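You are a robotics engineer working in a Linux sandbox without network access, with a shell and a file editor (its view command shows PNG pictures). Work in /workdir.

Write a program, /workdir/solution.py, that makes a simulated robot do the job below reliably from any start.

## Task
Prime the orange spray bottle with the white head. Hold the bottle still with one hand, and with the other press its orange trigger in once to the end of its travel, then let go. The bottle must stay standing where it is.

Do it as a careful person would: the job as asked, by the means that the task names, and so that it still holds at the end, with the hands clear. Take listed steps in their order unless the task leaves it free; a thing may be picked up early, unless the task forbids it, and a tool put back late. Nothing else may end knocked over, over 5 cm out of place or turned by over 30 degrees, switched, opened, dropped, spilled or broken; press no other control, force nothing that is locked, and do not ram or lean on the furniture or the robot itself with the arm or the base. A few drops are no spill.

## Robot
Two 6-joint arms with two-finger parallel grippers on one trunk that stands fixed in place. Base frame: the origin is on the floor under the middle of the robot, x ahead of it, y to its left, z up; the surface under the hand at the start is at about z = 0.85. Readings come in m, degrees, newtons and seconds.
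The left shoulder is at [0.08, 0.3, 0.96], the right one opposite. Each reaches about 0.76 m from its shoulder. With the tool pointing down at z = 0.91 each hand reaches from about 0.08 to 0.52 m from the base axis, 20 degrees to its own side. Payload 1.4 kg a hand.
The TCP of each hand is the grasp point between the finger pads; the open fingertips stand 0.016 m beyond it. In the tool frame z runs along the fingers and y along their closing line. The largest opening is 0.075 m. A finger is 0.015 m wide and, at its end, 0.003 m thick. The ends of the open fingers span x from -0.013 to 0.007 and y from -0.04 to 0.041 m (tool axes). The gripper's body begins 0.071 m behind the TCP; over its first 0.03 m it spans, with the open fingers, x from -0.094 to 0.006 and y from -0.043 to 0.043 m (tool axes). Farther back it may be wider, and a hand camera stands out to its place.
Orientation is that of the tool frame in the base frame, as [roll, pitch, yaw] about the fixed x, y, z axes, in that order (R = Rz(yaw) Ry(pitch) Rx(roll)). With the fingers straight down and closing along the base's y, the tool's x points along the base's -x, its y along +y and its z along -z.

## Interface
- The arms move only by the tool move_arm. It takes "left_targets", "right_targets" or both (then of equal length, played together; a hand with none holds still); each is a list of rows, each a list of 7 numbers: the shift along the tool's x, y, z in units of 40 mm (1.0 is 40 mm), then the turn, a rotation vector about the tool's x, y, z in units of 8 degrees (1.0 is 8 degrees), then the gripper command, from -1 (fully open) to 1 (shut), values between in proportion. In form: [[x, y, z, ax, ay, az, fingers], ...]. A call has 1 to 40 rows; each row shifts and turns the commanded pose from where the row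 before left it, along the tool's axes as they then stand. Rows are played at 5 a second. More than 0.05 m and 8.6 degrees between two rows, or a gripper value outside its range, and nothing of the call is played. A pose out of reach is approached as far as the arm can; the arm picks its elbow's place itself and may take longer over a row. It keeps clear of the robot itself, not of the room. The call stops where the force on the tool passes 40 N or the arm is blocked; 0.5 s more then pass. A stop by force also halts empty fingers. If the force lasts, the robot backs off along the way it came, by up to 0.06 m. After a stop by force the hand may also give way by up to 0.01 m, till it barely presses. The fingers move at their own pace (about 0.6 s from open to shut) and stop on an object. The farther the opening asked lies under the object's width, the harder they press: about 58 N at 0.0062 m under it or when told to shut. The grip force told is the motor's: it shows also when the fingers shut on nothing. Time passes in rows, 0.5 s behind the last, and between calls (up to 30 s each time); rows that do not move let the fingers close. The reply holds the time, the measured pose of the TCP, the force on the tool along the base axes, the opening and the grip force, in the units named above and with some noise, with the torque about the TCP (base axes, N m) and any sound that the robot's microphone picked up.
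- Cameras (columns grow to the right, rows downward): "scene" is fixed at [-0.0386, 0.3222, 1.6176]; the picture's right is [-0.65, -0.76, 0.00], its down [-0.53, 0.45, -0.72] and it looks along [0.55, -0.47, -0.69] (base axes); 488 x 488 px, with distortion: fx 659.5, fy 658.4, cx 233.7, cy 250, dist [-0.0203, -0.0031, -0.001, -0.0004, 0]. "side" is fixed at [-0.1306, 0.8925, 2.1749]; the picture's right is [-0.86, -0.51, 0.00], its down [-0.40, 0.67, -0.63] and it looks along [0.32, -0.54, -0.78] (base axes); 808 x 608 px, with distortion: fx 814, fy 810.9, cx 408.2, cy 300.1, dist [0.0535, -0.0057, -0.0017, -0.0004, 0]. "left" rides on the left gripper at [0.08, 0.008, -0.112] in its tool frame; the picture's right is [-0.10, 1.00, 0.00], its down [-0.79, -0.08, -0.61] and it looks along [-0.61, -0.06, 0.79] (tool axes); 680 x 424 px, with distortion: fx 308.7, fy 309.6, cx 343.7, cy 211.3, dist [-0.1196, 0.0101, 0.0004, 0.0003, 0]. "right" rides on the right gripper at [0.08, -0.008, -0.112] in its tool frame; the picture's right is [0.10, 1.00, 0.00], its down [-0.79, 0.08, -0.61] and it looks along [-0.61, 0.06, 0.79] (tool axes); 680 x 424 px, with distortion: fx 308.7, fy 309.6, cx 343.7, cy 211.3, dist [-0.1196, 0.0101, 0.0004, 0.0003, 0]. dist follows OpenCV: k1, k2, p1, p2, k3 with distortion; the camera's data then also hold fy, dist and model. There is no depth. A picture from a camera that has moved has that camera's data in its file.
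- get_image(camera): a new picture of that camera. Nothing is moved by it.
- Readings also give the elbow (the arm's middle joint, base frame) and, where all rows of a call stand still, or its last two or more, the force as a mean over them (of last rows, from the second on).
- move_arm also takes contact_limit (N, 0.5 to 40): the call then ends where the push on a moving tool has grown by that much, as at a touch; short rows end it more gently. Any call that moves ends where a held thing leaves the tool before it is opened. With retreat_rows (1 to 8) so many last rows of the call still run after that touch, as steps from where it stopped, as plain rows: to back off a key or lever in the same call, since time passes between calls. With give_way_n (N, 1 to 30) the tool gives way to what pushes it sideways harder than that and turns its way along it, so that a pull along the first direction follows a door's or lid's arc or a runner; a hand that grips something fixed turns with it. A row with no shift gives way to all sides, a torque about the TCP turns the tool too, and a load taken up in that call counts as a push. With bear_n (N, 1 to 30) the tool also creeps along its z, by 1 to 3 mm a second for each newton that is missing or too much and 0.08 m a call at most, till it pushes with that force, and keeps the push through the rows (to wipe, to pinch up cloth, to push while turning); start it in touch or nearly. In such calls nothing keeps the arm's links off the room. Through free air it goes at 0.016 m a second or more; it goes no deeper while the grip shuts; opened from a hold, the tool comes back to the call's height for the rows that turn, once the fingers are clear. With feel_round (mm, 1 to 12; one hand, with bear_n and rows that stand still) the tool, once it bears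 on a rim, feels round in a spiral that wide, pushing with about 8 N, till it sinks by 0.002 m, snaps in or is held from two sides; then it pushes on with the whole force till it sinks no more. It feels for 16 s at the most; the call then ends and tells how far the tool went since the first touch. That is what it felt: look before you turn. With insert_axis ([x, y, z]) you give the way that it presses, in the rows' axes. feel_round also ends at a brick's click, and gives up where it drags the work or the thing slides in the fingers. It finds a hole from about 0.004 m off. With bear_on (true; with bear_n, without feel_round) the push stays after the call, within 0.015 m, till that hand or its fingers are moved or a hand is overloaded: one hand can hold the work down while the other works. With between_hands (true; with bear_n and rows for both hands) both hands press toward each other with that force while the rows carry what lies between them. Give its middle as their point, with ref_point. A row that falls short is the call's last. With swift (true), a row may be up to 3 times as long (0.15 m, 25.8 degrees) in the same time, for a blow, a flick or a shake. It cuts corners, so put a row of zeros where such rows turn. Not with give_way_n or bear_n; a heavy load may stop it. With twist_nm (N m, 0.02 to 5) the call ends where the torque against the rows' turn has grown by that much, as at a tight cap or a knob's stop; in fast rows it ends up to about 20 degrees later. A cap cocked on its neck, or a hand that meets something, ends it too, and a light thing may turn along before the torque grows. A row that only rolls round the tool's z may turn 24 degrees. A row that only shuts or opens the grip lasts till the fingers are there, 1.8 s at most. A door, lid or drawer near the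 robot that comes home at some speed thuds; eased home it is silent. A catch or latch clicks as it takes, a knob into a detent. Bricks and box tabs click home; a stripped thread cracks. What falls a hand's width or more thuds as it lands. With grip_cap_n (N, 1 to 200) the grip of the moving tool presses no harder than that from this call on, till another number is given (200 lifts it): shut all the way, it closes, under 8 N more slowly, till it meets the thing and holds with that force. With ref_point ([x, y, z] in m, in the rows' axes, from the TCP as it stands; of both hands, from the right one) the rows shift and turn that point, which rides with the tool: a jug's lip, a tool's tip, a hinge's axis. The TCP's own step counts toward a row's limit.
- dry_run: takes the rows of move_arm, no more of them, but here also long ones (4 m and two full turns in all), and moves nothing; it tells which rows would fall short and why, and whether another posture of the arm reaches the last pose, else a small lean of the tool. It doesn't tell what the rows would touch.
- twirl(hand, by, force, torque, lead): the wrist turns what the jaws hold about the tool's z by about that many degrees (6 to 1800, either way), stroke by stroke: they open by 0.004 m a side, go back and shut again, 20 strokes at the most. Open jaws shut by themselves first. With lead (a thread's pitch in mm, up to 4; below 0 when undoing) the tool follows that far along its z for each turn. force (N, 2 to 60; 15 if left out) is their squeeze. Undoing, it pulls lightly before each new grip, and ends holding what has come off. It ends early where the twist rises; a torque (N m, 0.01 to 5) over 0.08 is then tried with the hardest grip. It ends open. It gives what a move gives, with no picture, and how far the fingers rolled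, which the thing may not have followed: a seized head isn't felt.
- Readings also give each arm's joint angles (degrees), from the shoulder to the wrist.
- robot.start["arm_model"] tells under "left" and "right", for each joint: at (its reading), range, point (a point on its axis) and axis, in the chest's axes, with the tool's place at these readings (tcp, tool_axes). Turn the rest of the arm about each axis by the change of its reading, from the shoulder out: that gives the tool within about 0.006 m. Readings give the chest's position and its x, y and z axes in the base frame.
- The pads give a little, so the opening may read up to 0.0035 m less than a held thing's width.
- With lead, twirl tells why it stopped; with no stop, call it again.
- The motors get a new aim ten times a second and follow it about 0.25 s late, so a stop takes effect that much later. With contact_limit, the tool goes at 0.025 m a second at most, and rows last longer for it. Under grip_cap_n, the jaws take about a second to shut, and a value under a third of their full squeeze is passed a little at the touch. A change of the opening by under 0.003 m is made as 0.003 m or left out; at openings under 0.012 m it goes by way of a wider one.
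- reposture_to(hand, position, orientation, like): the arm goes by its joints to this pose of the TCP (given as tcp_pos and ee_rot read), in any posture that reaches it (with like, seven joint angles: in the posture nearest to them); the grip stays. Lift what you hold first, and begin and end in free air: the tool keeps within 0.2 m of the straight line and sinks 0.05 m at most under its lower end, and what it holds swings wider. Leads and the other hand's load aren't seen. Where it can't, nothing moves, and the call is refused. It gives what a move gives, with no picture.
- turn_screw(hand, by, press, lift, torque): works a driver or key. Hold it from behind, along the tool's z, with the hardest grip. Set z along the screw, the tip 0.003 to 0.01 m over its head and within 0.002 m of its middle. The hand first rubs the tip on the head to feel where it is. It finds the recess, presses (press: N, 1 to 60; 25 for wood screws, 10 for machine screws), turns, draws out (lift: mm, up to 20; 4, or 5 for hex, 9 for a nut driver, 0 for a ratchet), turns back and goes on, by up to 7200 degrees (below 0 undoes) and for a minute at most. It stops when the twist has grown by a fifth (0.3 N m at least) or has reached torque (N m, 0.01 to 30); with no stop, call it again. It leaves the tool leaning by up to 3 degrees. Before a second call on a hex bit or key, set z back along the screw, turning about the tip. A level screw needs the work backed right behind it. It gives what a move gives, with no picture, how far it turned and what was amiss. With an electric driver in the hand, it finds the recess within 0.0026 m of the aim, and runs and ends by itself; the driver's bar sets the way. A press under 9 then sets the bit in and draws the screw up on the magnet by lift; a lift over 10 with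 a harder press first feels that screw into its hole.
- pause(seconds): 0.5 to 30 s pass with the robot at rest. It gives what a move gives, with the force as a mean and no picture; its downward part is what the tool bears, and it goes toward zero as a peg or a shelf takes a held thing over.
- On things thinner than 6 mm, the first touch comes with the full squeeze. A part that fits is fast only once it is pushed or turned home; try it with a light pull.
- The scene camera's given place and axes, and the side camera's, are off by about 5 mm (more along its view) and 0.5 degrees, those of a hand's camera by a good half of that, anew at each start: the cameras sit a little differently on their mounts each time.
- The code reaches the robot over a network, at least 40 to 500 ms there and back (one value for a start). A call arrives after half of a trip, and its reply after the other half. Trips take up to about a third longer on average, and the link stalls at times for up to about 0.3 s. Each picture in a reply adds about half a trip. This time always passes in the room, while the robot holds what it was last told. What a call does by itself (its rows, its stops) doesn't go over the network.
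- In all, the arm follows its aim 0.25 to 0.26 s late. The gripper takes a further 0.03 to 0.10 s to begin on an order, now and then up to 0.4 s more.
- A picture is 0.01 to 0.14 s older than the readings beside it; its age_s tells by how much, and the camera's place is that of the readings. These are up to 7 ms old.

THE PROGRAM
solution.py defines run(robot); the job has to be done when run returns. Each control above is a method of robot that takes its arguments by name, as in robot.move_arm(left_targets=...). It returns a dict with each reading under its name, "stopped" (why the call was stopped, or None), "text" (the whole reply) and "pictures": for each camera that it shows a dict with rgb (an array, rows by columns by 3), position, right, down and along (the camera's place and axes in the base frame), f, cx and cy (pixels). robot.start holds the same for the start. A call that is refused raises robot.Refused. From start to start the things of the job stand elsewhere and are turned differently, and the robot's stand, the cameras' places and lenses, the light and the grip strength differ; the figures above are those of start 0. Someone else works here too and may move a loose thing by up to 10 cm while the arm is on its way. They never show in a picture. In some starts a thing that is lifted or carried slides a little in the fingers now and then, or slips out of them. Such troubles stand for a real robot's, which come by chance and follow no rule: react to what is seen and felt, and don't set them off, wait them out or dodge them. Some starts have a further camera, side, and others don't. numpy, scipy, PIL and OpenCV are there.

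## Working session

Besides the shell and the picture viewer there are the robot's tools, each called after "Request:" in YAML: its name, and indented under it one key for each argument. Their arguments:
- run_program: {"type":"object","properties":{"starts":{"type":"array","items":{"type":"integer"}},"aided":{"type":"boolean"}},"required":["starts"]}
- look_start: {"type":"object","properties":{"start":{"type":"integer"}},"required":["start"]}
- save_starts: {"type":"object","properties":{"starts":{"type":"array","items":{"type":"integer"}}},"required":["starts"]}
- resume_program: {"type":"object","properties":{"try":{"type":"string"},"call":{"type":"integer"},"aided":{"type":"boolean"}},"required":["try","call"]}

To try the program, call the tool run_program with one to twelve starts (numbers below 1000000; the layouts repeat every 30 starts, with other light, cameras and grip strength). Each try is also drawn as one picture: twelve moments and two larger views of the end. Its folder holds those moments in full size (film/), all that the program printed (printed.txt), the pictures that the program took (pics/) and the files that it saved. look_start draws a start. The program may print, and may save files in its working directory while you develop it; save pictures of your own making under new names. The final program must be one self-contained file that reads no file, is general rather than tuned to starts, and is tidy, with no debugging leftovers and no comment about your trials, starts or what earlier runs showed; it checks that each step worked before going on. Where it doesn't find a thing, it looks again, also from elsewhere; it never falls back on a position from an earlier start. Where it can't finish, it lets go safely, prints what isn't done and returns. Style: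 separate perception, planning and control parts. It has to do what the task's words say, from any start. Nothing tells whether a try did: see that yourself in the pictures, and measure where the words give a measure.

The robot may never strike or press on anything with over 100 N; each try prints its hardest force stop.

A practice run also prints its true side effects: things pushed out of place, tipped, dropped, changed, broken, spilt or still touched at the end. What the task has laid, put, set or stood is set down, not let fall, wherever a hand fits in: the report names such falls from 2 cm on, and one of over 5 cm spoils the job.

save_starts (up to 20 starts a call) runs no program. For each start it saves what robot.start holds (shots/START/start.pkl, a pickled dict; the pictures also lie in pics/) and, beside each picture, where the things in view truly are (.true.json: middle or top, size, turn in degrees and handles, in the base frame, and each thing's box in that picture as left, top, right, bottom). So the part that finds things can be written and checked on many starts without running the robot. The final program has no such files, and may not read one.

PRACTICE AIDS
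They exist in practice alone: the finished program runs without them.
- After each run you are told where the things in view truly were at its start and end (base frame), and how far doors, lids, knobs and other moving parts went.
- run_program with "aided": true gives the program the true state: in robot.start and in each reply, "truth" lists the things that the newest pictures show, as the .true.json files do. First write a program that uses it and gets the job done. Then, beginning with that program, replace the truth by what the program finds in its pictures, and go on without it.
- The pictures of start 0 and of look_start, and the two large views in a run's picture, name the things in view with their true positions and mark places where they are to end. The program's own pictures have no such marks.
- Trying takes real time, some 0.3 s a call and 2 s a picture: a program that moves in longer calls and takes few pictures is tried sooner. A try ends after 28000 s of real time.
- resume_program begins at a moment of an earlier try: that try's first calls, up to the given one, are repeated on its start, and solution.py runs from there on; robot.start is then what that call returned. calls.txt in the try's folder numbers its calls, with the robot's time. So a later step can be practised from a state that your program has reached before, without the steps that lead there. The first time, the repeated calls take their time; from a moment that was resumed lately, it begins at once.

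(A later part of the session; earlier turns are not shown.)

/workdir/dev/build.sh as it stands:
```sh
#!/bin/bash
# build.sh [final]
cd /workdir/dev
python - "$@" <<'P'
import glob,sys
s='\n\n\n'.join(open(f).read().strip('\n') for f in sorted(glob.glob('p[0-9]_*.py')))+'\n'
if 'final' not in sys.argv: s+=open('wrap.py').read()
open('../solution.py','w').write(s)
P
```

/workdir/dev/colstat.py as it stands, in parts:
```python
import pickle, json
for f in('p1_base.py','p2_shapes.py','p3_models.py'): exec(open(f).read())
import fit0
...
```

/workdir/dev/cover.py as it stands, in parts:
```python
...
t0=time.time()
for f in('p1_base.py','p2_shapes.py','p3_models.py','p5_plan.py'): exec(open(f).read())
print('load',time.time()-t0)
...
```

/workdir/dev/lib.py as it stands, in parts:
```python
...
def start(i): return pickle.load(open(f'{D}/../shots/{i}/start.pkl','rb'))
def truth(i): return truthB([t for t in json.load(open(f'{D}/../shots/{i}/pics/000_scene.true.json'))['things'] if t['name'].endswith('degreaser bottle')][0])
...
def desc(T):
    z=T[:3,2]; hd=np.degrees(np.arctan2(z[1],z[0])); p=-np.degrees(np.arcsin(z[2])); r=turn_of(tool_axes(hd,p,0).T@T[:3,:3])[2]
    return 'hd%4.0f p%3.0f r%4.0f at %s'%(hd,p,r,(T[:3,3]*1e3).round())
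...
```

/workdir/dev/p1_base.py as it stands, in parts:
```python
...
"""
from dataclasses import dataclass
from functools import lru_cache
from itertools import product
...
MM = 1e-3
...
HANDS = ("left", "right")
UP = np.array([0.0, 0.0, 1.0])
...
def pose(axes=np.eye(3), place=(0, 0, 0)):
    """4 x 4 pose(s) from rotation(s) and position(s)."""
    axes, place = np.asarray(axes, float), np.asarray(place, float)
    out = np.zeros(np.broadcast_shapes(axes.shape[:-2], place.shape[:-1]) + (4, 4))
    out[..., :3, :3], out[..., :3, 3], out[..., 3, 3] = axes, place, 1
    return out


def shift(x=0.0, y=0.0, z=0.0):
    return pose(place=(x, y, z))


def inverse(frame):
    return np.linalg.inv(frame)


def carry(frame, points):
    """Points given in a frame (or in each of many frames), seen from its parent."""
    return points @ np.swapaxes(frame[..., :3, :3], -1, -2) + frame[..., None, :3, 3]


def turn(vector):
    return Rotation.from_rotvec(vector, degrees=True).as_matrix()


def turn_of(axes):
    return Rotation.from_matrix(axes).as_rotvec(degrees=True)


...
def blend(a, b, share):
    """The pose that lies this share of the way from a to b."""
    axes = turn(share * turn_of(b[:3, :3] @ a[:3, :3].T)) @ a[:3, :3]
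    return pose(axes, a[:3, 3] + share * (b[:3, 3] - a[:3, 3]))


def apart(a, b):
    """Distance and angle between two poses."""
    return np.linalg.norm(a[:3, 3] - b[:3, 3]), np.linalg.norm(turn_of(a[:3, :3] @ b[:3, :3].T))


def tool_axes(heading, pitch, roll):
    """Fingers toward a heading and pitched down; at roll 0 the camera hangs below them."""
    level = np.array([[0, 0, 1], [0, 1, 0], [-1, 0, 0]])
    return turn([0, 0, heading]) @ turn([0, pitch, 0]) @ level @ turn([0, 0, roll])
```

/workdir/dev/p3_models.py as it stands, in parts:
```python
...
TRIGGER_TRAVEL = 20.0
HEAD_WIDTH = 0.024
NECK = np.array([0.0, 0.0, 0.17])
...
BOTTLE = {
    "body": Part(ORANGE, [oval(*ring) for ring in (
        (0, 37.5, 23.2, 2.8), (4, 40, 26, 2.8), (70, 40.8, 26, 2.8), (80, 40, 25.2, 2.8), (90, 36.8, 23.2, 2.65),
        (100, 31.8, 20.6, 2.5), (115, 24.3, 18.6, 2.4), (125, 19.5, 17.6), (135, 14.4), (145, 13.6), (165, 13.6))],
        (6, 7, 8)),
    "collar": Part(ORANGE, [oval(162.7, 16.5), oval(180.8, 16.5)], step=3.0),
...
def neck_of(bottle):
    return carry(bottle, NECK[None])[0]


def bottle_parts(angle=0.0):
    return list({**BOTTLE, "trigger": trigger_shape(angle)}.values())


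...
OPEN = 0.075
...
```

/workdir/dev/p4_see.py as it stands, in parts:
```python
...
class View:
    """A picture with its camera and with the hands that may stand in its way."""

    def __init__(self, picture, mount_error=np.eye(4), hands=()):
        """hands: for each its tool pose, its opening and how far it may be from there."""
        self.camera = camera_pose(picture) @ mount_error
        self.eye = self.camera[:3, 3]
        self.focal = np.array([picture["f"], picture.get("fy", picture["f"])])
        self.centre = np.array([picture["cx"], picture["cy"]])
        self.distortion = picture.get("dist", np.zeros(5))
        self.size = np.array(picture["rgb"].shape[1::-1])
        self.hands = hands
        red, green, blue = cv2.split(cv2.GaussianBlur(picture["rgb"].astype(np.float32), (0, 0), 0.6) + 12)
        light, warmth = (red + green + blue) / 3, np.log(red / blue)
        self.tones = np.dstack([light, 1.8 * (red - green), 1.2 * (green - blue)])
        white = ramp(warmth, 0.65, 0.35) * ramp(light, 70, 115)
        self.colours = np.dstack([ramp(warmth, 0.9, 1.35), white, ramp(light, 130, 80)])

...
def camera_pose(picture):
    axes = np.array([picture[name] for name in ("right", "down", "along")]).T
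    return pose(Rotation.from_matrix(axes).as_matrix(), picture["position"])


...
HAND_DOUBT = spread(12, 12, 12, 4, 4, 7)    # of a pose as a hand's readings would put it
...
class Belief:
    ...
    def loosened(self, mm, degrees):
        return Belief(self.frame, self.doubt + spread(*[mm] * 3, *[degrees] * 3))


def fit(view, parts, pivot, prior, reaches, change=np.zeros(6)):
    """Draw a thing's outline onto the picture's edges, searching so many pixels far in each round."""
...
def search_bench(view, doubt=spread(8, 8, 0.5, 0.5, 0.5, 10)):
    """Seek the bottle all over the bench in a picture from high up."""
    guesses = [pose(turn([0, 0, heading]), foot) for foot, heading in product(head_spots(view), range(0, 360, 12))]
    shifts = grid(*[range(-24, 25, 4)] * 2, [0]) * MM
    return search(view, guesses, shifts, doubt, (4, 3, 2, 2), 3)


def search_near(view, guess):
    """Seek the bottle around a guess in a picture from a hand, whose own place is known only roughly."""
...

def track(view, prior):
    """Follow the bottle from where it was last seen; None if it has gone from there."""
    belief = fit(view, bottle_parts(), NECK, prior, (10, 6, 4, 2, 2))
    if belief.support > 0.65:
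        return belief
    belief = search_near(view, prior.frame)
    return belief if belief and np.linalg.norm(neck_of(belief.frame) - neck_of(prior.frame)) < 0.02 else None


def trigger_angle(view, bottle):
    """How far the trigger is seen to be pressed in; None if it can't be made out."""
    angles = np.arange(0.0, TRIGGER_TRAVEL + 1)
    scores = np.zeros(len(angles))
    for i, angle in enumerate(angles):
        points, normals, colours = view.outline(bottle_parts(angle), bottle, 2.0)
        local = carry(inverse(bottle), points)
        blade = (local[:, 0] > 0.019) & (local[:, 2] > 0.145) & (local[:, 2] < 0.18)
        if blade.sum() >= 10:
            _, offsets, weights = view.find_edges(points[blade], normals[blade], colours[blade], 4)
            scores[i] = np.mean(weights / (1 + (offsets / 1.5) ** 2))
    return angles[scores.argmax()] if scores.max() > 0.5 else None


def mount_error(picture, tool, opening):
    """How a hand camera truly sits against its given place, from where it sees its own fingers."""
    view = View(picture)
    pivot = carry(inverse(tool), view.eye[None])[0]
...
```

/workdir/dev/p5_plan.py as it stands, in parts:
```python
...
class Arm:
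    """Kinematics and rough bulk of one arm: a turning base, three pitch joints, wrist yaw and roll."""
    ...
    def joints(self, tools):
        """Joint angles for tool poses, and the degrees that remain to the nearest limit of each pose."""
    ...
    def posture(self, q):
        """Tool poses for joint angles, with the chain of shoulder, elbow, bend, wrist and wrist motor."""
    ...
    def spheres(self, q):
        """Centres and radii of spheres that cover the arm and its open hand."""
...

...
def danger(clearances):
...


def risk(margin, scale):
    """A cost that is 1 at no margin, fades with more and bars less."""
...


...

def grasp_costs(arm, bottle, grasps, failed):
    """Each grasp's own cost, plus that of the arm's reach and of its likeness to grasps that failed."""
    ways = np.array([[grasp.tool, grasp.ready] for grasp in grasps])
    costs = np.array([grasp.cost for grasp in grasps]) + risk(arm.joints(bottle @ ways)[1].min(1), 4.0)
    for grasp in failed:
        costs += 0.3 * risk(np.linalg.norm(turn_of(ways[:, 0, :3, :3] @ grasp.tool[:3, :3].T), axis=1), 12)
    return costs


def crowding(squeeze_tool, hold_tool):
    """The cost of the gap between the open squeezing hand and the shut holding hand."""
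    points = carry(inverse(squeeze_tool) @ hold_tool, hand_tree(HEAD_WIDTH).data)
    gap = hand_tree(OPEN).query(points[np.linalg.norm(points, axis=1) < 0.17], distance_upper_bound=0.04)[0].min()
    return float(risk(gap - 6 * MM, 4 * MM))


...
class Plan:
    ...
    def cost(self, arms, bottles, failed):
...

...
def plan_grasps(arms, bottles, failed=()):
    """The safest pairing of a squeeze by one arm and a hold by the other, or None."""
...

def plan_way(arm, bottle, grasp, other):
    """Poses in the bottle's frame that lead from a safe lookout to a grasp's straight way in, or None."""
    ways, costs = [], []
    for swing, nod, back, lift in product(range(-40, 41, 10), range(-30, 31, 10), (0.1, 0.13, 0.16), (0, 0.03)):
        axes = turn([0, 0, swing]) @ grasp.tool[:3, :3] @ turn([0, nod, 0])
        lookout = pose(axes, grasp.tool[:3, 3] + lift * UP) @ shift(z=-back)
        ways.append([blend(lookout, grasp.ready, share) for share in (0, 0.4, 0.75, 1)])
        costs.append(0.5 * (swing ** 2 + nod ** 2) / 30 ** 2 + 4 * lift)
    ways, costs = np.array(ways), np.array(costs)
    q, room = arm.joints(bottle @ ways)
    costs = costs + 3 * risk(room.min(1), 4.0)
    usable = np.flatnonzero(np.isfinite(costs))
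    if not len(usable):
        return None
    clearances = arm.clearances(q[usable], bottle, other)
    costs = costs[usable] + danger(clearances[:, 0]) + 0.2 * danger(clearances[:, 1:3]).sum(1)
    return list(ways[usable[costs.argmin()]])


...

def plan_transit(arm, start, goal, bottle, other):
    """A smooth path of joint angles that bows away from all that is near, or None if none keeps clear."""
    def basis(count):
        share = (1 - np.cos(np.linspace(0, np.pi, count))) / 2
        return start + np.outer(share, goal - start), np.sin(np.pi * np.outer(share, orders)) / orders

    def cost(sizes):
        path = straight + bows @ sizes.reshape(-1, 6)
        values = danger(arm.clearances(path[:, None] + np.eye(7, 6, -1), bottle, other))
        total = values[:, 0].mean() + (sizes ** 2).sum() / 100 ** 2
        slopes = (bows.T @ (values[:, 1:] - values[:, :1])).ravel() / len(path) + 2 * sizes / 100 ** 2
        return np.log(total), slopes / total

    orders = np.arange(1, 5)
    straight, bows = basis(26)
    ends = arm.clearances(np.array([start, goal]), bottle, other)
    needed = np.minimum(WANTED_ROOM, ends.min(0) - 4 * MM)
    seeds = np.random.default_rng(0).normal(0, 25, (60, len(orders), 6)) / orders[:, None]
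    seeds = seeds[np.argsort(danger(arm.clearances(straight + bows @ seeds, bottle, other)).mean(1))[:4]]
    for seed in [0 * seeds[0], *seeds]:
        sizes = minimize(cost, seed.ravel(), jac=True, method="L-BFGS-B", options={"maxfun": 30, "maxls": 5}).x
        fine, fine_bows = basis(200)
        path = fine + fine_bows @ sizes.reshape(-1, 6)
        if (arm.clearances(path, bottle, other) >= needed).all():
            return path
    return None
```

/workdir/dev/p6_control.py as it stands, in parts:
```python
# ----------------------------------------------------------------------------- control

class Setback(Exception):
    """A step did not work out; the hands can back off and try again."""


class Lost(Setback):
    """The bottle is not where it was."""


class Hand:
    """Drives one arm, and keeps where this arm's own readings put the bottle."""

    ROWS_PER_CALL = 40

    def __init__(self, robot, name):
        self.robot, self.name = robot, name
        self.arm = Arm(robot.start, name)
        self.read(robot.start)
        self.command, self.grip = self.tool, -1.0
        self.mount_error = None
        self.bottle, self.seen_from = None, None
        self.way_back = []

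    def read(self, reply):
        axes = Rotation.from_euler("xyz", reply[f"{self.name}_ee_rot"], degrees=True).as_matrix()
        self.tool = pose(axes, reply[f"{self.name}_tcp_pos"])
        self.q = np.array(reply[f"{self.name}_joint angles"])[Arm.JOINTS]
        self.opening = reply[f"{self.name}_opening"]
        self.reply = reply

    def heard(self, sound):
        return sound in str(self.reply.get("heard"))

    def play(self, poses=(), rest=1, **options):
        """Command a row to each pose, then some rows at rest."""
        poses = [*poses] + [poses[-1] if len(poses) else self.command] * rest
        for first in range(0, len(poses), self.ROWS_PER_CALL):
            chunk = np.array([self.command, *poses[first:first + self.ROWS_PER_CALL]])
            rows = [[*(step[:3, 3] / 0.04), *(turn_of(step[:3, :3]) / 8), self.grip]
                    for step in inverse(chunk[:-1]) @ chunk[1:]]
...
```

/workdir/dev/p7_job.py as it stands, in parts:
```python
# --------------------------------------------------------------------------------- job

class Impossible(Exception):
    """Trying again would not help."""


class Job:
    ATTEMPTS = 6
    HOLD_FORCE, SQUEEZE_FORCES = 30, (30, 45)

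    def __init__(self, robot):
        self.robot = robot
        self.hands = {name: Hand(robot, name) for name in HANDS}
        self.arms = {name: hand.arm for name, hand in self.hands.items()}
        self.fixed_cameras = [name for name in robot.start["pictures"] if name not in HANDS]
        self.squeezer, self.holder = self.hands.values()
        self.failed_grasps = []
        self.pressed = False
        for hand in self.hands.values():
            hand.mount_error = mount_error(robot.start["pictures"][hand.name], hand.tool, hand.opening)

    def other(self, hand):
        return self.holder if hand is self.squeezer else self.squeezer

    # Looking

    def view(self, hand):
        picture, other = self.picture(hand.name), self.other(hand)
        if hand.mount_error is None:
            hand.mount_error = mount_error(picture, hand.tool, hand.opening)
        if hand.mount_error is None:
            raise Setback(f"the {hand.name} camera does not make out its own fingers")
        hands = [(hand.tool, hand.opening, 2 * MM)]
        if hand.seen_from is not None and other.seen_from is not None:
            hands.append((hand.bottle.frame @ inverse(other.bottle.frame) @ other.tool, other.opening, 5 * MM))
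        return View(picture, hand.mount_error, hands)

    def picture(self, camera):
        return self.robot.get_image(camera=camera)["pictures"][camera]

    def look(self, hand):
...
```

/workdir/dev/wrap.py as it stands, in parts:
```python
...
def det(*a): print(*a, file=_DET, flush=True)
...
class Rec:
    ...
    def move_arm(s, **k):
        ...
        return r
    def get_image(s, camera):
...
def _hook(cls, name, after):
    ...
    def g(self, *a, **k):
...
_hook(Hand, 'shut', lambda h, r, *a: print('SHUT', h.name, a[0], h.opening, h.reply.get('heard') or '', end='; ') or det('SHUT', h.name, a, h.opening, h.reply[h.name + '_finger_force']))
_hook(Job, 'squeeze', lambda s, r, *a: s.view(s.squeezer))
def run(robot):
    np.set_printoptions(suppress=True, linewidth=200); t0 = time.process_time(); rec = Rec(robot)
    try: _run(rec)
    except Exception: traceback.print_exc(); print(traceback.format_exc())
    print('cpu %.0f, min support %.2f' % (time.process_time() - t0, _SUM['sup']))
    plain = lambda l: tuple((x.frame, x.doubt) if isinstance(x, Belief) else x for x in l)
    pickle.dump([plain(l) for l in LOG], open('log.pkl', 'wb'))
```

```bash
cd /workdir/dev; python - <<'E'
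def sub(f,a,b,new):
    s=open(f).read(); i=s.index(a); j=s.index(b,i+1) if b else len(s); open(f,'w').write(s[:i]+new+s[j:])
def rep(f,a,b):
    s=open(f).read(); assert s.count(a)==1,(f,a,s.count(a)); open(f,'w').write(s.replace(a,b))

rep('p1_base.py','from dataclasses import dataclass\n','from contextlib import suppress\nfrom dataclasses import dataclass\n')

sub('p4_see.py','def track(','def trigger_angle','''def track(view, prior):
    """Follow the bottle from where it was last seen; None if it has gone from there."""
    belief = fit(view, bottle_parts(), NECK, prior, (10, 6, 4, 2, 2))
    if belief.support < 0.7:
        belief = max(belief, search_near(view, prior.frame) or belief, key=lambda found: found.support)
    strayed = np.linalg.norm(neck_of(belief.frame) - neck_of(prior.frame))
    return belief if belief.support > 0.55 and strayed < 0.02 else None


''')

sub('p5_plan.py','def grasp_costs','def crowding','''def resemblance(tools, failed):
    """The cost of tool poses being turned like poses that did not work."""
    return sum(0.3 * risk(np.linalg.norm(turn_of(tools[:, :3, :3] @ tool[:3, :3].T), axis=1), 12) for tool in failed)


def grasp_costs(arm, bottle, grasps, failed):
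    """Each grasp's own cost, plus that of the arm's reach and of its likeness to grasps that failed."""
    ways = np.array([[grasp.tool, grasp.ready] for grasp in grasps])
    reach = risk(arm.joints(bottle @ ways)[1].min(1), 4.0)
    return np.array([grasp.cost for grasp in grasps]) + reach + resemblance(ways[:, 0], failed)


''')
sub('p5_plan.py','def plan_way','def plan_transit','''def out_of_sight(tool):
    """How far the bottle's upper half sticks out of the picture, which ends along the fingers' direction."""
    return max(0, carry(inverse(tool), np.outer((0.1, 0.225), UP))[:, 0].max() - 0.06)


def plan_way(arm, bottle, grasp, other, failed):
    """Poses in the bottle's frame that lead from a safe lookout to a grasp's straight way in, or None."""
    ways, costs = [], []
    for swing, nod, back, lift in product(range(-40, 41, 10), range(-30, 31, 10),
                                          (0.1, 0.13, 0.16), (-0.05, -0.025, 0, 0.03)):
        axes = turn([0, 0, swing]) @ grasp.tool[:3, :3] @ turn([0, nod, 0])
        lookout = pose(axes, grasp.tool[:3, 3] + lift * UP) @ shift(z=-back)
        ways.append([blend(lookout, grasp.ready, share) for share in (0, 0.4, 0.75, 1)])
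        costs.append(0.5 * (swing ** 2 + nod ** 2) / 30 ** 2 + 4 * abs(lift) + (out_of_sight(lookout) / 0.06) ** 2)
    ways = np.array(ways)
    q, room = arm.joints(bottle @ ways)
    costs = np.array(costs) + 3 * risk(room.min(1), 4.0) + 6 * resemblance(ways[:, 0], failed)
    usable = np.flatnonzero(np.isfinite(costs))
    if not len(usable):
        return None
    clearances = arm.clearances(q[usable], bottle, other)
    costs = costs[usable] + danger(clearances[:, 0]) + 0.2 * danger(clearances[:, 1:3]).sum(1)
    return list(ways[usable[costs.argmin()]])


def perch(arm, outward, pitch, far, high):
    """Joint angles that hold the hand so far from and high over its shoulder, turned outward by some degrees."""
    heading = np.sign(arm.base[1]) * outward
    return arm.joints(pose(tool_axes(heading, pitch, 0), arm.base + turn(heading * UP) @ [far, 0, high]))[0]


def plan_rest(arm, bottle, other, spread_out):
    """Joint angles that fold the arm up, turned outward by at least so much, out of the bottle's way."""
    turns = spread_out + np.array([0, 10, 20, 30])
    q = np.array([perch(arm, outward, 45, 0.31, 0.13) for outward in turns])
    return q[(danger(arm.clearances(q, bottle, other)) + 0.005 * turns).argmin()]


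''')

open('p6_control.py','w').write('''# ----------------------------------------------------------------------------- control

class Setback(Exception):
    """A step did not work out; the hands can back off and try again."""


class Lost(Setback):
    """The bottle is not seen where it was."""


class Hand:
    """Drives one arm, and keeps where this arm's own readings put the bottle."""

    ROWS_PER_CALL = 40

    def __init__(self, robot, name):
        self.robot, self.name = robot, name
        self.arm = Arm(robot.start, name)
        self.read(robot.start)
        self.command, self.grip = self.tool, -1.0
        self.mount_error = mount_error(robot.start["pictures"][name], self.tool, self.opening)
        self.bottle, self.seen_from = None, None
        self.way_back = []

    def read(self, reply):
        axes = Rotation.from_euler("xyz", reply[f"{self.name}_ee_rot"], degrees=True).as_matrix()
        self.tool = pose(axes, reply[f"{self.name}_tcp_pos"])
        self.q = np.array(reply[f"{self.name}_joint angles"])[Arm.JOINTS]
        self.opening = reply[f"{self.name}_opening"]
        self.reply = reply

    def heard(self, sound):
        return sound in str(self.reply.get("heard"))

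    def play(self, poses=(), rest=1, **options):
        """Command a row to each pose, then some rows at rest."""
        poses = [*poses] + [poses[-1] if len(poses) else self.command] * rest
        for first in range(0, len(poses), self.ROWS_PER_CALL):
            chunk = np.array([self.command, *poses[first:first + self.ROWS_PER_CALL]])
            rows = [[*(step[:3, 3] / 0.04), *(turn_of(step[:3, :3]) / 8), self.grip]
                    for step in inverse(chunk[:-1]) @ chunk[1:]]
            try:
                reply = self.robot.move_arm(**{f"{self.name}_targets": np.round(rows, 5).tolist()}, **options)
            except self.robot.Refused as refusal:
                raise Setback(f"a move of the {self.name} arm was refused ({refusal})") from refusal
            self.read(reply)
            self.command = chunk[-1]
            distance, angle = apart(self.command, self.tool)
            if reply["stopped"] or "out of reach" in reply["text"] or distance > 0.04 or angle > 12:
                self.command = self.tool
                raise Setback(f"the {self.name} arm did not get through ({reply['stopped'] or 'it fell short'})")

    def line(self, goal, step):
        distance, angle = apart(self.command, goal)
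        count = int(max(distance / step, angle / 4)) + 1
        return [blend(self.command, goal, (i + 1) / count) for i in range(count)]

    def travel(self, path):
        """Follow a finely sampled path of joint angles."""
        tools = self.arm.posture(path)[0]
        steps = np.array([apart(a, b) for a, b in zip(tools, tools[1:])]) / [0.025, 6]
        rows = np.cumsum(np.maximum(steps.max(1), abs(np.diff(path, axis=0)).max(1) / 4))
        marks = np.searchsorted(rows, np.linspace(0, rows[-1], int(rows[-1]) + 2)[1:]).clip(max=len(rows) - 1)
        self.play(self.line(tools[marks[0] + 1], 0.025) + list(tools[marks[1:] + 1]))

    def still_to_go(self, goal):
        """The shift (mm) and turn that lead to a pose, along the tool's axes."""
        step = inverse(self.tool) @ goal
        return np.r_[step[:3, 3] / MM, turn_of(step[:3, :3])]

    def reach(self, goal, slack, step=0.008):
        """Go straight to a pose, then work off what sag and friction leave beyond a slack (mm along each axis)."""
        slack = np.r_[np.broadcast_to(slack, 3), 1.2, 1.2, 1.2]
        for gain in (1, 0.75, 0.75, 0.75, 0.75):
            mend = self.still_to_go(goal)
            mend *= gain * (abs(mend) > slack / 2)
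            axes = self.tool[:3, :3] @ turn(mend[3:]) @ self.tool[:3, :3].T @ self.command[:3, :3]
            self.play(self.line(pose(axes, self.command[:3, 3] + self.tool[:3, :3] @ mend[:3] * MM), step))
            if (abs(self.still_to_go(goal)) < slack).all():
                return
        if (abs(self.still_to_go(goal)) > slack + 7).any():
            raise Setback(f"the {self.name} hand is held up")

    def shut(self, force):
        self.grip = 1.0
        self.play(rest=8, grip_cap_n=force)

    def open(self):
        for rows in (5, 8, 8):
            if self.grip > -1 or self.opening < OPEN - 3 * MM:
                self.grip = -1.0
                with suppress(Setback):
                    self.play(rest=rows)

    def withdraw(self):
        """Open and go back along the way by which the hand came in."""
        self.open()
        while self.way_back:
            station = self.way_back.pop()
            with suppress(Setback):
                self.reach(station, (4, 3, 8) if len(self.way_back) > 2 else 15, 0.012)
''')

open('p7_job.py','w').write('''# --------------------------------------------------------------------------------- job

class Impossible(Exception):
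    """Trying again would not help."""


class Job:
    ATTEMPTS = 8
    HOLD_FORCE, SQUEEZE_FORCES = 30, (30, 45)
    HOLD_SLACK, SQUEEZE_SLACK = (3.5, 1.5, 3.5), (2.0, 1.8, 2.5)

    def __init__(self, robot):
        self.robot = robot
        self.hands = {name: Hand(robot, name) for name in HANDS}
        self.arms = {name: hand.arm for name, hand in self.hands.items()}
        self.fixed_cameras = [name for name in robot.start["pictures"] if name not in HANDS]
        self.squeezer, self.holder = self.hands.values()
        self.failed_grasps, self.failed_lookouts = [], []
        self.stand = None
        self.pressed = False

    def other(self, hand):
        return self.holder if hand is self.squeezer else self.squeezer

    # Looking

    def picture(self, camera):
        return self.robot.get_image(camera=camera)["pictures"][camera]

    def view(self, hand):
        picture, other = self.picture(hand.name), self.other(hand)
        if hand.mount_error is None:
            hand.mount_error = mount_error(picture, hand.tool, hand.opening)
        hands = [(hand.tool, hand.opening, 2 * MM)]
        if hand.seen_from is not None and other.seen_from is not None:
            hands.append((hand.bottle.frame @ inverse(other.bottle.frame) @ other.tool, other.opening, 5 * MM))
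        return View(picture, hand.mount_error, hands)

    def look(self, hand):
        """Bring the hand's own idea of the bottle up to date; a setback if the bottle isn't where it was."""
        view = self.view(hand)
        if hand.seen_from is None:
            belief = search_near(view, hand.bottle.frame)
        else:
            distance, angle = apart(hand.tool, hand.seen_from)
            belief = track(view, hand.bottle.loosened(1.5 + 70 * distance + 0.1 * angle, 0.5 + 20 * distance))
        if belief is None:
            raise Lost(f"the {hand.name} hand does not see the bottle where it was")
        hand.bottle, hand.seen_from = belief, hand.tool
        return view

    def sight(self):
        """The bottle as the fixed cameras show it now; None if none does."""
        found = [search_bench(View(self.picture(camera))) for camera in self.fixed_cameras]
        found = sorted(filter(None, found), key=lambda belief: -belief.support)
        if not found:
            return None
        distance, angle = apart(found[0].frame, found[-1].frame)
        agree = distance < 0.05 and angle < 20
        return Belief(blend(found[0].frame, found[-1].frame, 0.5 if agree else 0), found[0].doubt)

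    def sightings(self):
        """One look after another: as the arms stand, with them out of the way, then with the hands from above."""
        yield self.sight()
        for spread_out in (10, 35):
            for hand in self.hands.values():
                self.rest(hand, spread_out)
            yield self.sight()
        for outward, hand in product((-10, -30, 10), self.hands.values()):
            self.go(hand, perch(hand.arm, outward, 70, 0.22, 0.24))
            yield search_bench(self.view(hand), HAND_DOUBT)

    def find_bottle(self):
        for hand in self.hands.values():
            hand.seen_from = None
        belief = next(filter(None, self.sightings()), None)
        if belief is None:
            raise Impossible("the bottle is nowhere to be seen")
        self.stand = belief.frame
        for hand in self.hands.values():
            hand.bottle = belief

    # Moving through free air

    def surroundings(self, hand):
        """The bottle and the other arm's spheres, as this arm's readings would put them."""
        other = self.other(hand)
        centres, radii = other.arm.spheres(other.q)
        if hand.bottle is None:
            return None, (centres, radii)
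        return hand.bottle.frame, (centres + neck_of(hand.bottle.frame) - neck_of(other.bottle.frame), radii)

    def go(self, hand, goal):
        if abs(goal - hand.q).max() < 3:
            return
        path = plan_transit(hand.arm, hand.q, goal, *self.surroundings(hand))
        if path is None:
            raise Setback(f"the {hand.name} arm finds no free path")
        hand.travel(path)

    def rest(self, hand, spread_out=10):
        self.go(hand, plan_rest(hand.arm, *self.surroundings(hand), spread_out))

    def go_to_lookout(self, hand, grasp):
        """Go where the hand sees its grasp from a safe distance, look, and give the way in from there."""
        bottle, other = self.surroundings(hand)
        way = plan_way(hand.arm, bottle, grasp, other, self.failed_lookouts)
        if way is None:
            self.failed_grasps.append(grasp.tool)
            raise Setback(f"the {hand.name} arm has no way to the bottle")
        try:
            self.go(hand, hand.arm.joints(bottle @ way[0])[0])
            hand.seen_from = None
            self.look(hand)
        except Setback:
            self.failed_lookouts.append(way[0])
            raise
        return way

    def choose_plan(self, earlier=None):
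        """The best plan as things are known now; an earlier one stays unless it has become much worse."""
        state = self.arms, {name: hand.bottle.frame for name, hand in self.hands.items()}, self.failed_grasps
        plan = plan_grasps(*state)
        if plan is None:
            raise Impossible("the bottle stands where the two hands cannot both get at it")
        return earlier if earlier and earlier.cost(*state) < plan.cost(*state) + 0.3 else plan

    def take_posts(self):
        """Bring both hands to the lookouts of a plan that still holds after what they see there."""
        plan = self.choose_plan()
        for _ in range(3):
            self.squeezer, self.holder = self.hands[plan.squeezer], self.hands[plan.holder]
            self.rest(self.holder)
            squeeze_way = self.go_to_lookout(self.squeezer, plan.squeeze)
            hold_way = self.go_to_lookout(self.holder, plan.hold)
            self.look(self.squeezer)
            earlier, plan = plan, self.choose_plan(plan)
            if plan is earlier:
                return plan, squeeze_way, hold_way
            self.failed_grasps += [earlier.squeeze.tool, earlier.hold.tool]
        raise Setback("no plan holds up at a closer look")

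    # Working at the bottle

    def close_in(self, hand, way, last_stations, last_slack):
        """Go along a way and through some last poses in the bottle's frame, looking and correcting at each."""
        for station, slack in zip(way[1:] + last_stations, [7, 4, 3] + [last_slack] * len(last_stations)):
            hand.way_back.append(hand.tool)
            for bound in (1.4, 1.4, 1.7, 2.0, 2.5):
                hand.reach(hand.bottle.frame @ station, slack)
                self.look(hand)
                if (abs(hand.still_to_go(hand.bottle.frame @ station)[:3]) / slack).max() < bound:
                    break
            else:
                raise Setback(f"the {hand.name} hand does not get to its place at the bottle")

    def hold(self, grasp, way):
        self.close_in(self.holder, way, [grasp.tool], self.HOLD_SLACK)
        self.holder.shut(self.HOLD_FORCE)
        self.check_hold()

    def check_hold(self):
        if not -5 * MM < self.holder.opening - HEAD_WIDTH < 3 * MM:
            raise Setback(f"the {self.holder.name} hand has not got the bottle's head between its fingers")

    def squeeze(self, grasp, way):
        hand = self.squeezer
        hand.bottle = hand.bottle.loosened(3, 3)
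        self.look(hand)
        self.close_in(hand, way, [grasp.tool @ shift(z=-back) for back in (0.028, 0.012, 0)], self.SQUEEZE_SLACK)
        self.holder.read(hand.reply)
        self.check_hold()
        self.press()

    def press(self):
        """One stroke, harder if need be, till the trigger is heard or seen to be at the end of its travel."""
        hand = self.squeezer
        for force in self.SQUEEZE_FORCES:
            try:
                hand.shut(force)
            finally:
                self.pressed = hand.heard("click")
            if self.pressed:
                return
        angle = trigger_angle(self.view(hand), hand.bottle.loosened(3, 2))
        self.pressed = angle is not None and angle > TRIGGER_TRAVEL - 2
        if not self.pressed:
            raise Setback("the trigger did not go in to the end of its travel")

    def attempt(self):
        self.find_bottle()
        plan, squeeze_way, hold_way = self.take_posts()
        for step, grasp, way in ((self.hold, plan.hold, hold_way), (self.squeeze, plan.squeeze, squeeze_way)):
            try:
                step(grasp, way)
            except Setback:
                self.failed_grasps.append(grasp.tool)
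                raise

    def let_go(self):
        """The trigger first, so that the bottle is held for as long as fingers are around its neck."""
        self.squeezer.withdraw()
        self.holder.withdraw()

    def prime(self):
        for _ in range(self.ATTEMPTS):
            try:
                self.attempt()
            except Setback as setback:
                print(f"Backing off: {setback}.")
            finally:
                self.let_go()
            if self.pressed:
                return
        raise Impossible("every attempt has failed")

    def finish(self):
        """Take the hands away and tell what is amiss with the bottle."""
        faults, angle = [], None
        with suppress(Lost):
            angle = trigger_angle(self.look(self.squeezer), self.squeezer.bottle)
        if angle is None or angle > 5:
            faults.append("the trigger is not seen to have sprung back")
        for hand in (self.squeezer, self.holder):
            with suppress(Setback):
                self.rest(hand)
        belief = self.sight()
        distance, turned = apart(belief.frame, self.stand) if belief else (np.inf, np.inf)
        if distance > 0.025 or turned > 20:
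            faults.append("the bottle is not seen to stand where it stood")
        return faults


def run(robot):
    job = Job(robot)
    try:
        job.prime()
    except Impossible as reason:
        print(f"Not done: the trigger has not been pressed, because {reason}.")
        return
    faults = job.finish()
    print(f"The trigger was pressed once, but {' and '.join(faults)}." if faults else "The bottle is primed.")
''')

rep('p4_see.py','''    def __init__(self, picture, mount_error=np.eye(4), hands=()):
        """hands: for each its tool pose, its opening and how far it may be from there."""
        self.camera = camera_pose(picture) @ mount_error
''','''    def __init__(self, picture, mount_error=None, hands=()):
        """hands: for each its tool pose, its opening and how far it may be from there."""
        self.camera = camera_pose(picture) @ (np.eye(4) if mount_error is None else mount_error)
''')
rep('p4_see.py','''def trigger_angle(view, bottle):
    """How far the trigger is seen to be pressed in; None if it can't be made out."""
''','''def trigger_angle(view, prior):
    """How far the trigger is seen to be pressed in; None if it can't be made out."""
    rigid = [part for name, part in BOTTLE.items() if name != "trigger"]
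    bottle = fit(view, rigid, NECK, prior, (10, 6, 4, 2, 2)).frame
''')
E
cat > t_paths.py <<'E'
from lib import *
np.set_printoptions(precision=0,suppress=True,linewidth=200)
for i in [int(a) for a in sys.argv[1:]] or range(30):
    s=start(i); B=truth(i); arms={h:Arm(s,h) for h in HANDS}; q={h:np.array(s[h+'_joint angles'])[Arm.JOINTS] for h in HANDS}
    T=[t for c in('scene','side') for t in json.load(open(f'../shots/{i}/pics/000_{c}.true.json'))['things'] if 'degreaser' not in t['name']]
    tops=np.array([[*t['centre'][:2],t.get('top_z') or t['foot_top_z'][1]] for t in T if 'top_z' in t or 'foot_top_z' in t])
    Bs={h:B for h in HANDS}; P=plan_grasps(arms,Bs); o='%2d %.2f %-5s %s'%(i,P.cost(arms,Bs,()),P.squeezer,desc(P.squeeze.tool)[:18])+' | '+desc(P.hold.tool)[:18]
    oth=lambda h: (lambda o:arms[o].spheres(q[o]))(HANDS[h=='left']); mins=[]; cl=[]
    def clutter(h,qq):
        c,r=arms[h].spheres(qq); cl.append((np.linalg.norm(c[...,None,:]-tops,axis=-1).min(-1)-r).min())
    def go(h,g,tag):
        p=plan_transit(arms[h],q[h],g,B,oth(h))
        if p is None: print('    ',tag,'NONE',arms[h].clearances(np.array([q[h],g]),B,oth(h))*1e3)
        else: mins.append(arms[h].clearances(p,B,oth(h)).min(0)*1e3); clutter(h,p)
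        q[h]=g
    go(P.holder,plan_rest(arms[P.holder],B,oth(P.holder),10),'rest ')
    for h,g in((P.squeezer,P.squeeze),(P.holder,P.hold)):
        w=plan_way(arms[h],B,g,oth(h),()); go(h,arms[h].joints(B@w[0])[0],'look'); clutter(h,arms[h].joints(B@np.array(w+[g.tool]))[0])
    print(o,'| look',desc(w[0]),np.min(mins,0),'clutter %.0f'%(min(cl)*1e3),flush=True)
E
(python t_paths.py $(seq 0 14) > a.txt &  python t_paths.py $(seq 15 29) > b.txt; wait); cat a.txt b.txt
```

```text
 0 0.16 left  hd-110 p  7 r   0  | hd   0 p 30 r   0  | look hd   0 p 40 r   0 at [-113.    0.  291.] [ 96.  14.  82. 180. 112.] clutter 172
 1 0.15 left  hd-110 p  7 r   0  | hd   0 p 40 r   0  | look hd   0 p 40 r   0 at [-101.    0.  295.] [ 11.  18.  83. 174. 109.] clutter 111
 2 0.15 left  hd-110 p  7 r   0  | hd   0 p 40 r   0  | look hd -10 p 40 r   0 at [-99.  21. 270.] [ 40.  14.  83. 150.  73.] clutter 139
 3 0.36 left  hd  86 p -0 r -12  | hd 180 p 30 r  -0  | look hd 180 p 30 r  -0 at [173.   0. 296.] [ 30.  14.  34. 180. 102.] clutter 101
 4 0.23 right hd -92 p -0 r   0  | hd 180 p 40 r  -0  | look hd 180 p 40 r  -0 at [157.   0. 320.] [124.  14.  81. 143. 108.] clutter 173
 5 0.22 right hd -92 p -0 r   0  | hd 180 p 50 r  -0  | look hd-170 p 40 r  -0 at [154.  21. 321.] [ 33.  15.  80. 145.  64.] clutter 140
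 6 0.22 right hd -92 p -0 r   0  | hd 180 p 50 r  -0  | look hd-180 p 40 r  -0 at [156.   0. 321.] [115.  14.  50. 165.  85.] clutter 149
 7 0.23 left  hd  92 p -0 r   0  | hd 180 p 40 r  -0  | look hd 180 p 40 r  -0 at [157.   0. 320.] [123.  14.  75. 138.  82.] clutter 109
 8 0.16 left  hd-110 p  7 r   0  | hd   0 p 40 r   0  | look hd   0 p 40 r   0 at [-101.    0.  295.] [ 90.  14.  82. 174. 103.] clutter 150
 9 0.22 right hd -92 p -0 r   0  | hd 180 p 50 r  -0  | look hd-180 p 40 r  -0 at [156.   0. 321.] [ 64.  14.  83. 143.  63.] clutter 138
10 0.40 left  hd  86 p -0 r   0  | hd 180 p 10 r  -0  | look hd 180 p 20 r  -0 at [186.  -0. 243.] [118.  14.  82. 163. 112.] clutter 169
11 0.42 right hd 110 p  7 r  -0  | hd   6 p -0 r   0  | look hd  16 p 10 r  -0 at [-173.  -44.  210.] [120.  15.  81. 180.  79.] clutter 143
12 0.23 right hd -92 p -0 r   0  | hd 180 p 40 r  -0  | look hd-170 p 30 r  -0 at [145.  20. 257.] [ 20.  14.  49. 148.  73.] clutter 121
13 0.35 left  hd  92 p -0 r   0  | hd 180 p 20 r  -0  | look hd 180 p 20 r  -0 at [186.   0. 244.] [103.  15.  82. 150. 112.] clutter 168
14 0.20 left  hd-110 p  7 r   0  | hd   0 p -0 r   0  | look hd   0 p 10 r   0 at [-180.    0.  210.] [107.  14.  81. 180.  96.] clutter 131
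15 0.26 right hd -92 p -0 r   0  | hd 180 p 40 r  -0  | look hd-170 p 40 r  -0 at [155.  21. 320.] [124.  14.  81. 123.  93.] clutter 149
16 0.27 left  hd  92 p -0 r   0  | hd 180 p 40 r  -0  | look hd 180 p 40 r  -0 at [157.   0. 320.] [123.  14.  82. 138.  78.] clutter 94
17 0.23 right hd -92 p -0 r   0  | hd 180 p 40 r  -0  | look hd-170 p 30 r  -0 at [171.  24. 272.] [ 25.  14.  54. 146.  75.] clutter 139
18 0.14 right hd 104 p  7 r   0  | hd   0 p 50 r   0  | look hd   0 p 40 r   0 at [-100.    0.  296.] [ 57.  15.  83. 163.  88.] clutter 95
19 0.28 left  hd -98 p -0 r   0  | hd   0 p 30 r   0  | look hd   0 p 30 r   0 at [-129.    0.  268.] [ 96.  15.  82. 134.  96.] clutter 116
20 0.16 right hd -92 p 20 r 180  | hd 180 p  0 r  -0  | look hd 170 p 10 r  -0 at [191. -27. 215.] [ 31.  14.  36. 120.  73.] clutter 157
21 0.14 right hd 104 p  7 r   0  | hd   0 p 50 r   0  | look hd   0 p 50 r   0 at [-80.   0. 316.] [ 28.  14.  83. 162.  54.] clutter 94
22 0.24 left  hd  92 p -0 r   0  | hd 180 p 40 r  -0  | look hd-170 p 40 r  -0 at [155.  21. 320.] [118.  14.  82. 158.  85.] clutter 150
23 0.22 right hd 110 p -0 r   0  | hd   0 p 20 r   0  | look hd  20 p 20 r   0 at [-121.  -51.  219.] [ 82.  14.  63. 123.  77.] clutter 94
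24 0.49 left  hd  86 p -0 r   0  | hd 180 p  0 r  -0  | look hd 180 p 10 r  -0 at [194.  -0. 215.] [ 20.  14.  81. 163.  93.] clutter 156
25 0.25 left  hd  92 p -0 r   0  | hd 180 p 40 r  -0  | look hd 180 p 40 r  -0 at [157.   0. 320.] [123.  14.  82. 138. 113.] clutter 138
26 0.17 left  hd-116 p 30 r 180  | hd   0 p 10 r   0  | look hd   0 p 30 r   0 at [-130.    0.  265.] [ 73.  14.  70. 136.  72.] clutter 125
27 0.29 left  hd  92 p -0 r   0  | hd 180 p 30 r  -0  | look hd 180 p 40 r  -0 at [157.  -0. 319.] [ 43.  14.  76. 161. 108.] clutter 193
28 0.20 left  hd-104 p -0 r   0  | hd   0 p 30 r   0  | look hd   0 p 40 r   0 at [-101.    0.  294.] [ 86.  15.  82. 133. 112.] clutter 138
29 0.27 right hd -92 p -0 r   0  | hd 180 p 40 r  -0  | look hd 180 p 40 r  -0 at [157.   0. 320.] [ 90.  14.  52. 143.  61.] clutter 149
```

```bash
cd /workdir/dev; python - <<'E'
def rep(f,a,b):
    s=open(f).read(); assert s.count(a)==1,(f,a,s.count(a)); open(f,'w').write(s.replace(a,b))
rep('p7_job.py','''            self.failed_grasps += [earlier.squeeze.tool, earlier.hold.tool]
''','')
rep('p7_job.py','''        self.stand = belief.frame
''','''        if self.stand is not None and has_moved(belief.frame, self.stand):
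            self.failed_grasps, self.failed_lookouts = [], []
        self.stand = belief.frame
''')
rep('p7_job.py','''        distance, turned = apart(belief.frame, self.stand) if belief else (np.inf, np.inf)
        if distance > 0.025 or turned > 20:
''','''        if belief is None or has_moved(belief.frame, self.stand):
''')
rep('p7_job.py','''class Job:
''','''def has_moved(bottle, before):
    distance, angle = apart(bottle, before)
    return distance > 0.025 or angle > 20


class Job:
''')
rep('wrap.py',"_hook(Job, 'squeeze', lambda s, r, *a: s.view(s.squeezer))\n","""def _pr(s, r, *a):
    a = trigger_angle(s.view(s.squeezer), s.squeezer.bottle.loosened(3, 2)); print('seen', a, end='; ')
_hook(Job, 'press', _pr)
_hook(Hand, 'reach', lambda h, r, goal, slack, *a: det('        reach t=%.1f' % h.robot.t, h.name, slack, h.still_to_go(goal).round(1)))
""")
rep('wrap.py',"    print('cpu %.0f, min support %.2f' % (time.process_time() - t0, _SUM['sup']))","    print('cpu %.0f, t %.0f, min support %.2f' % (time.process_time() - t0, rec.t, _SUM['sup']))")
E
./build.sh; python -c "
import runpy; runpy.run_path('/workdir/solution.py')"; rm -f detail.txt
```

```text
(no output)
```

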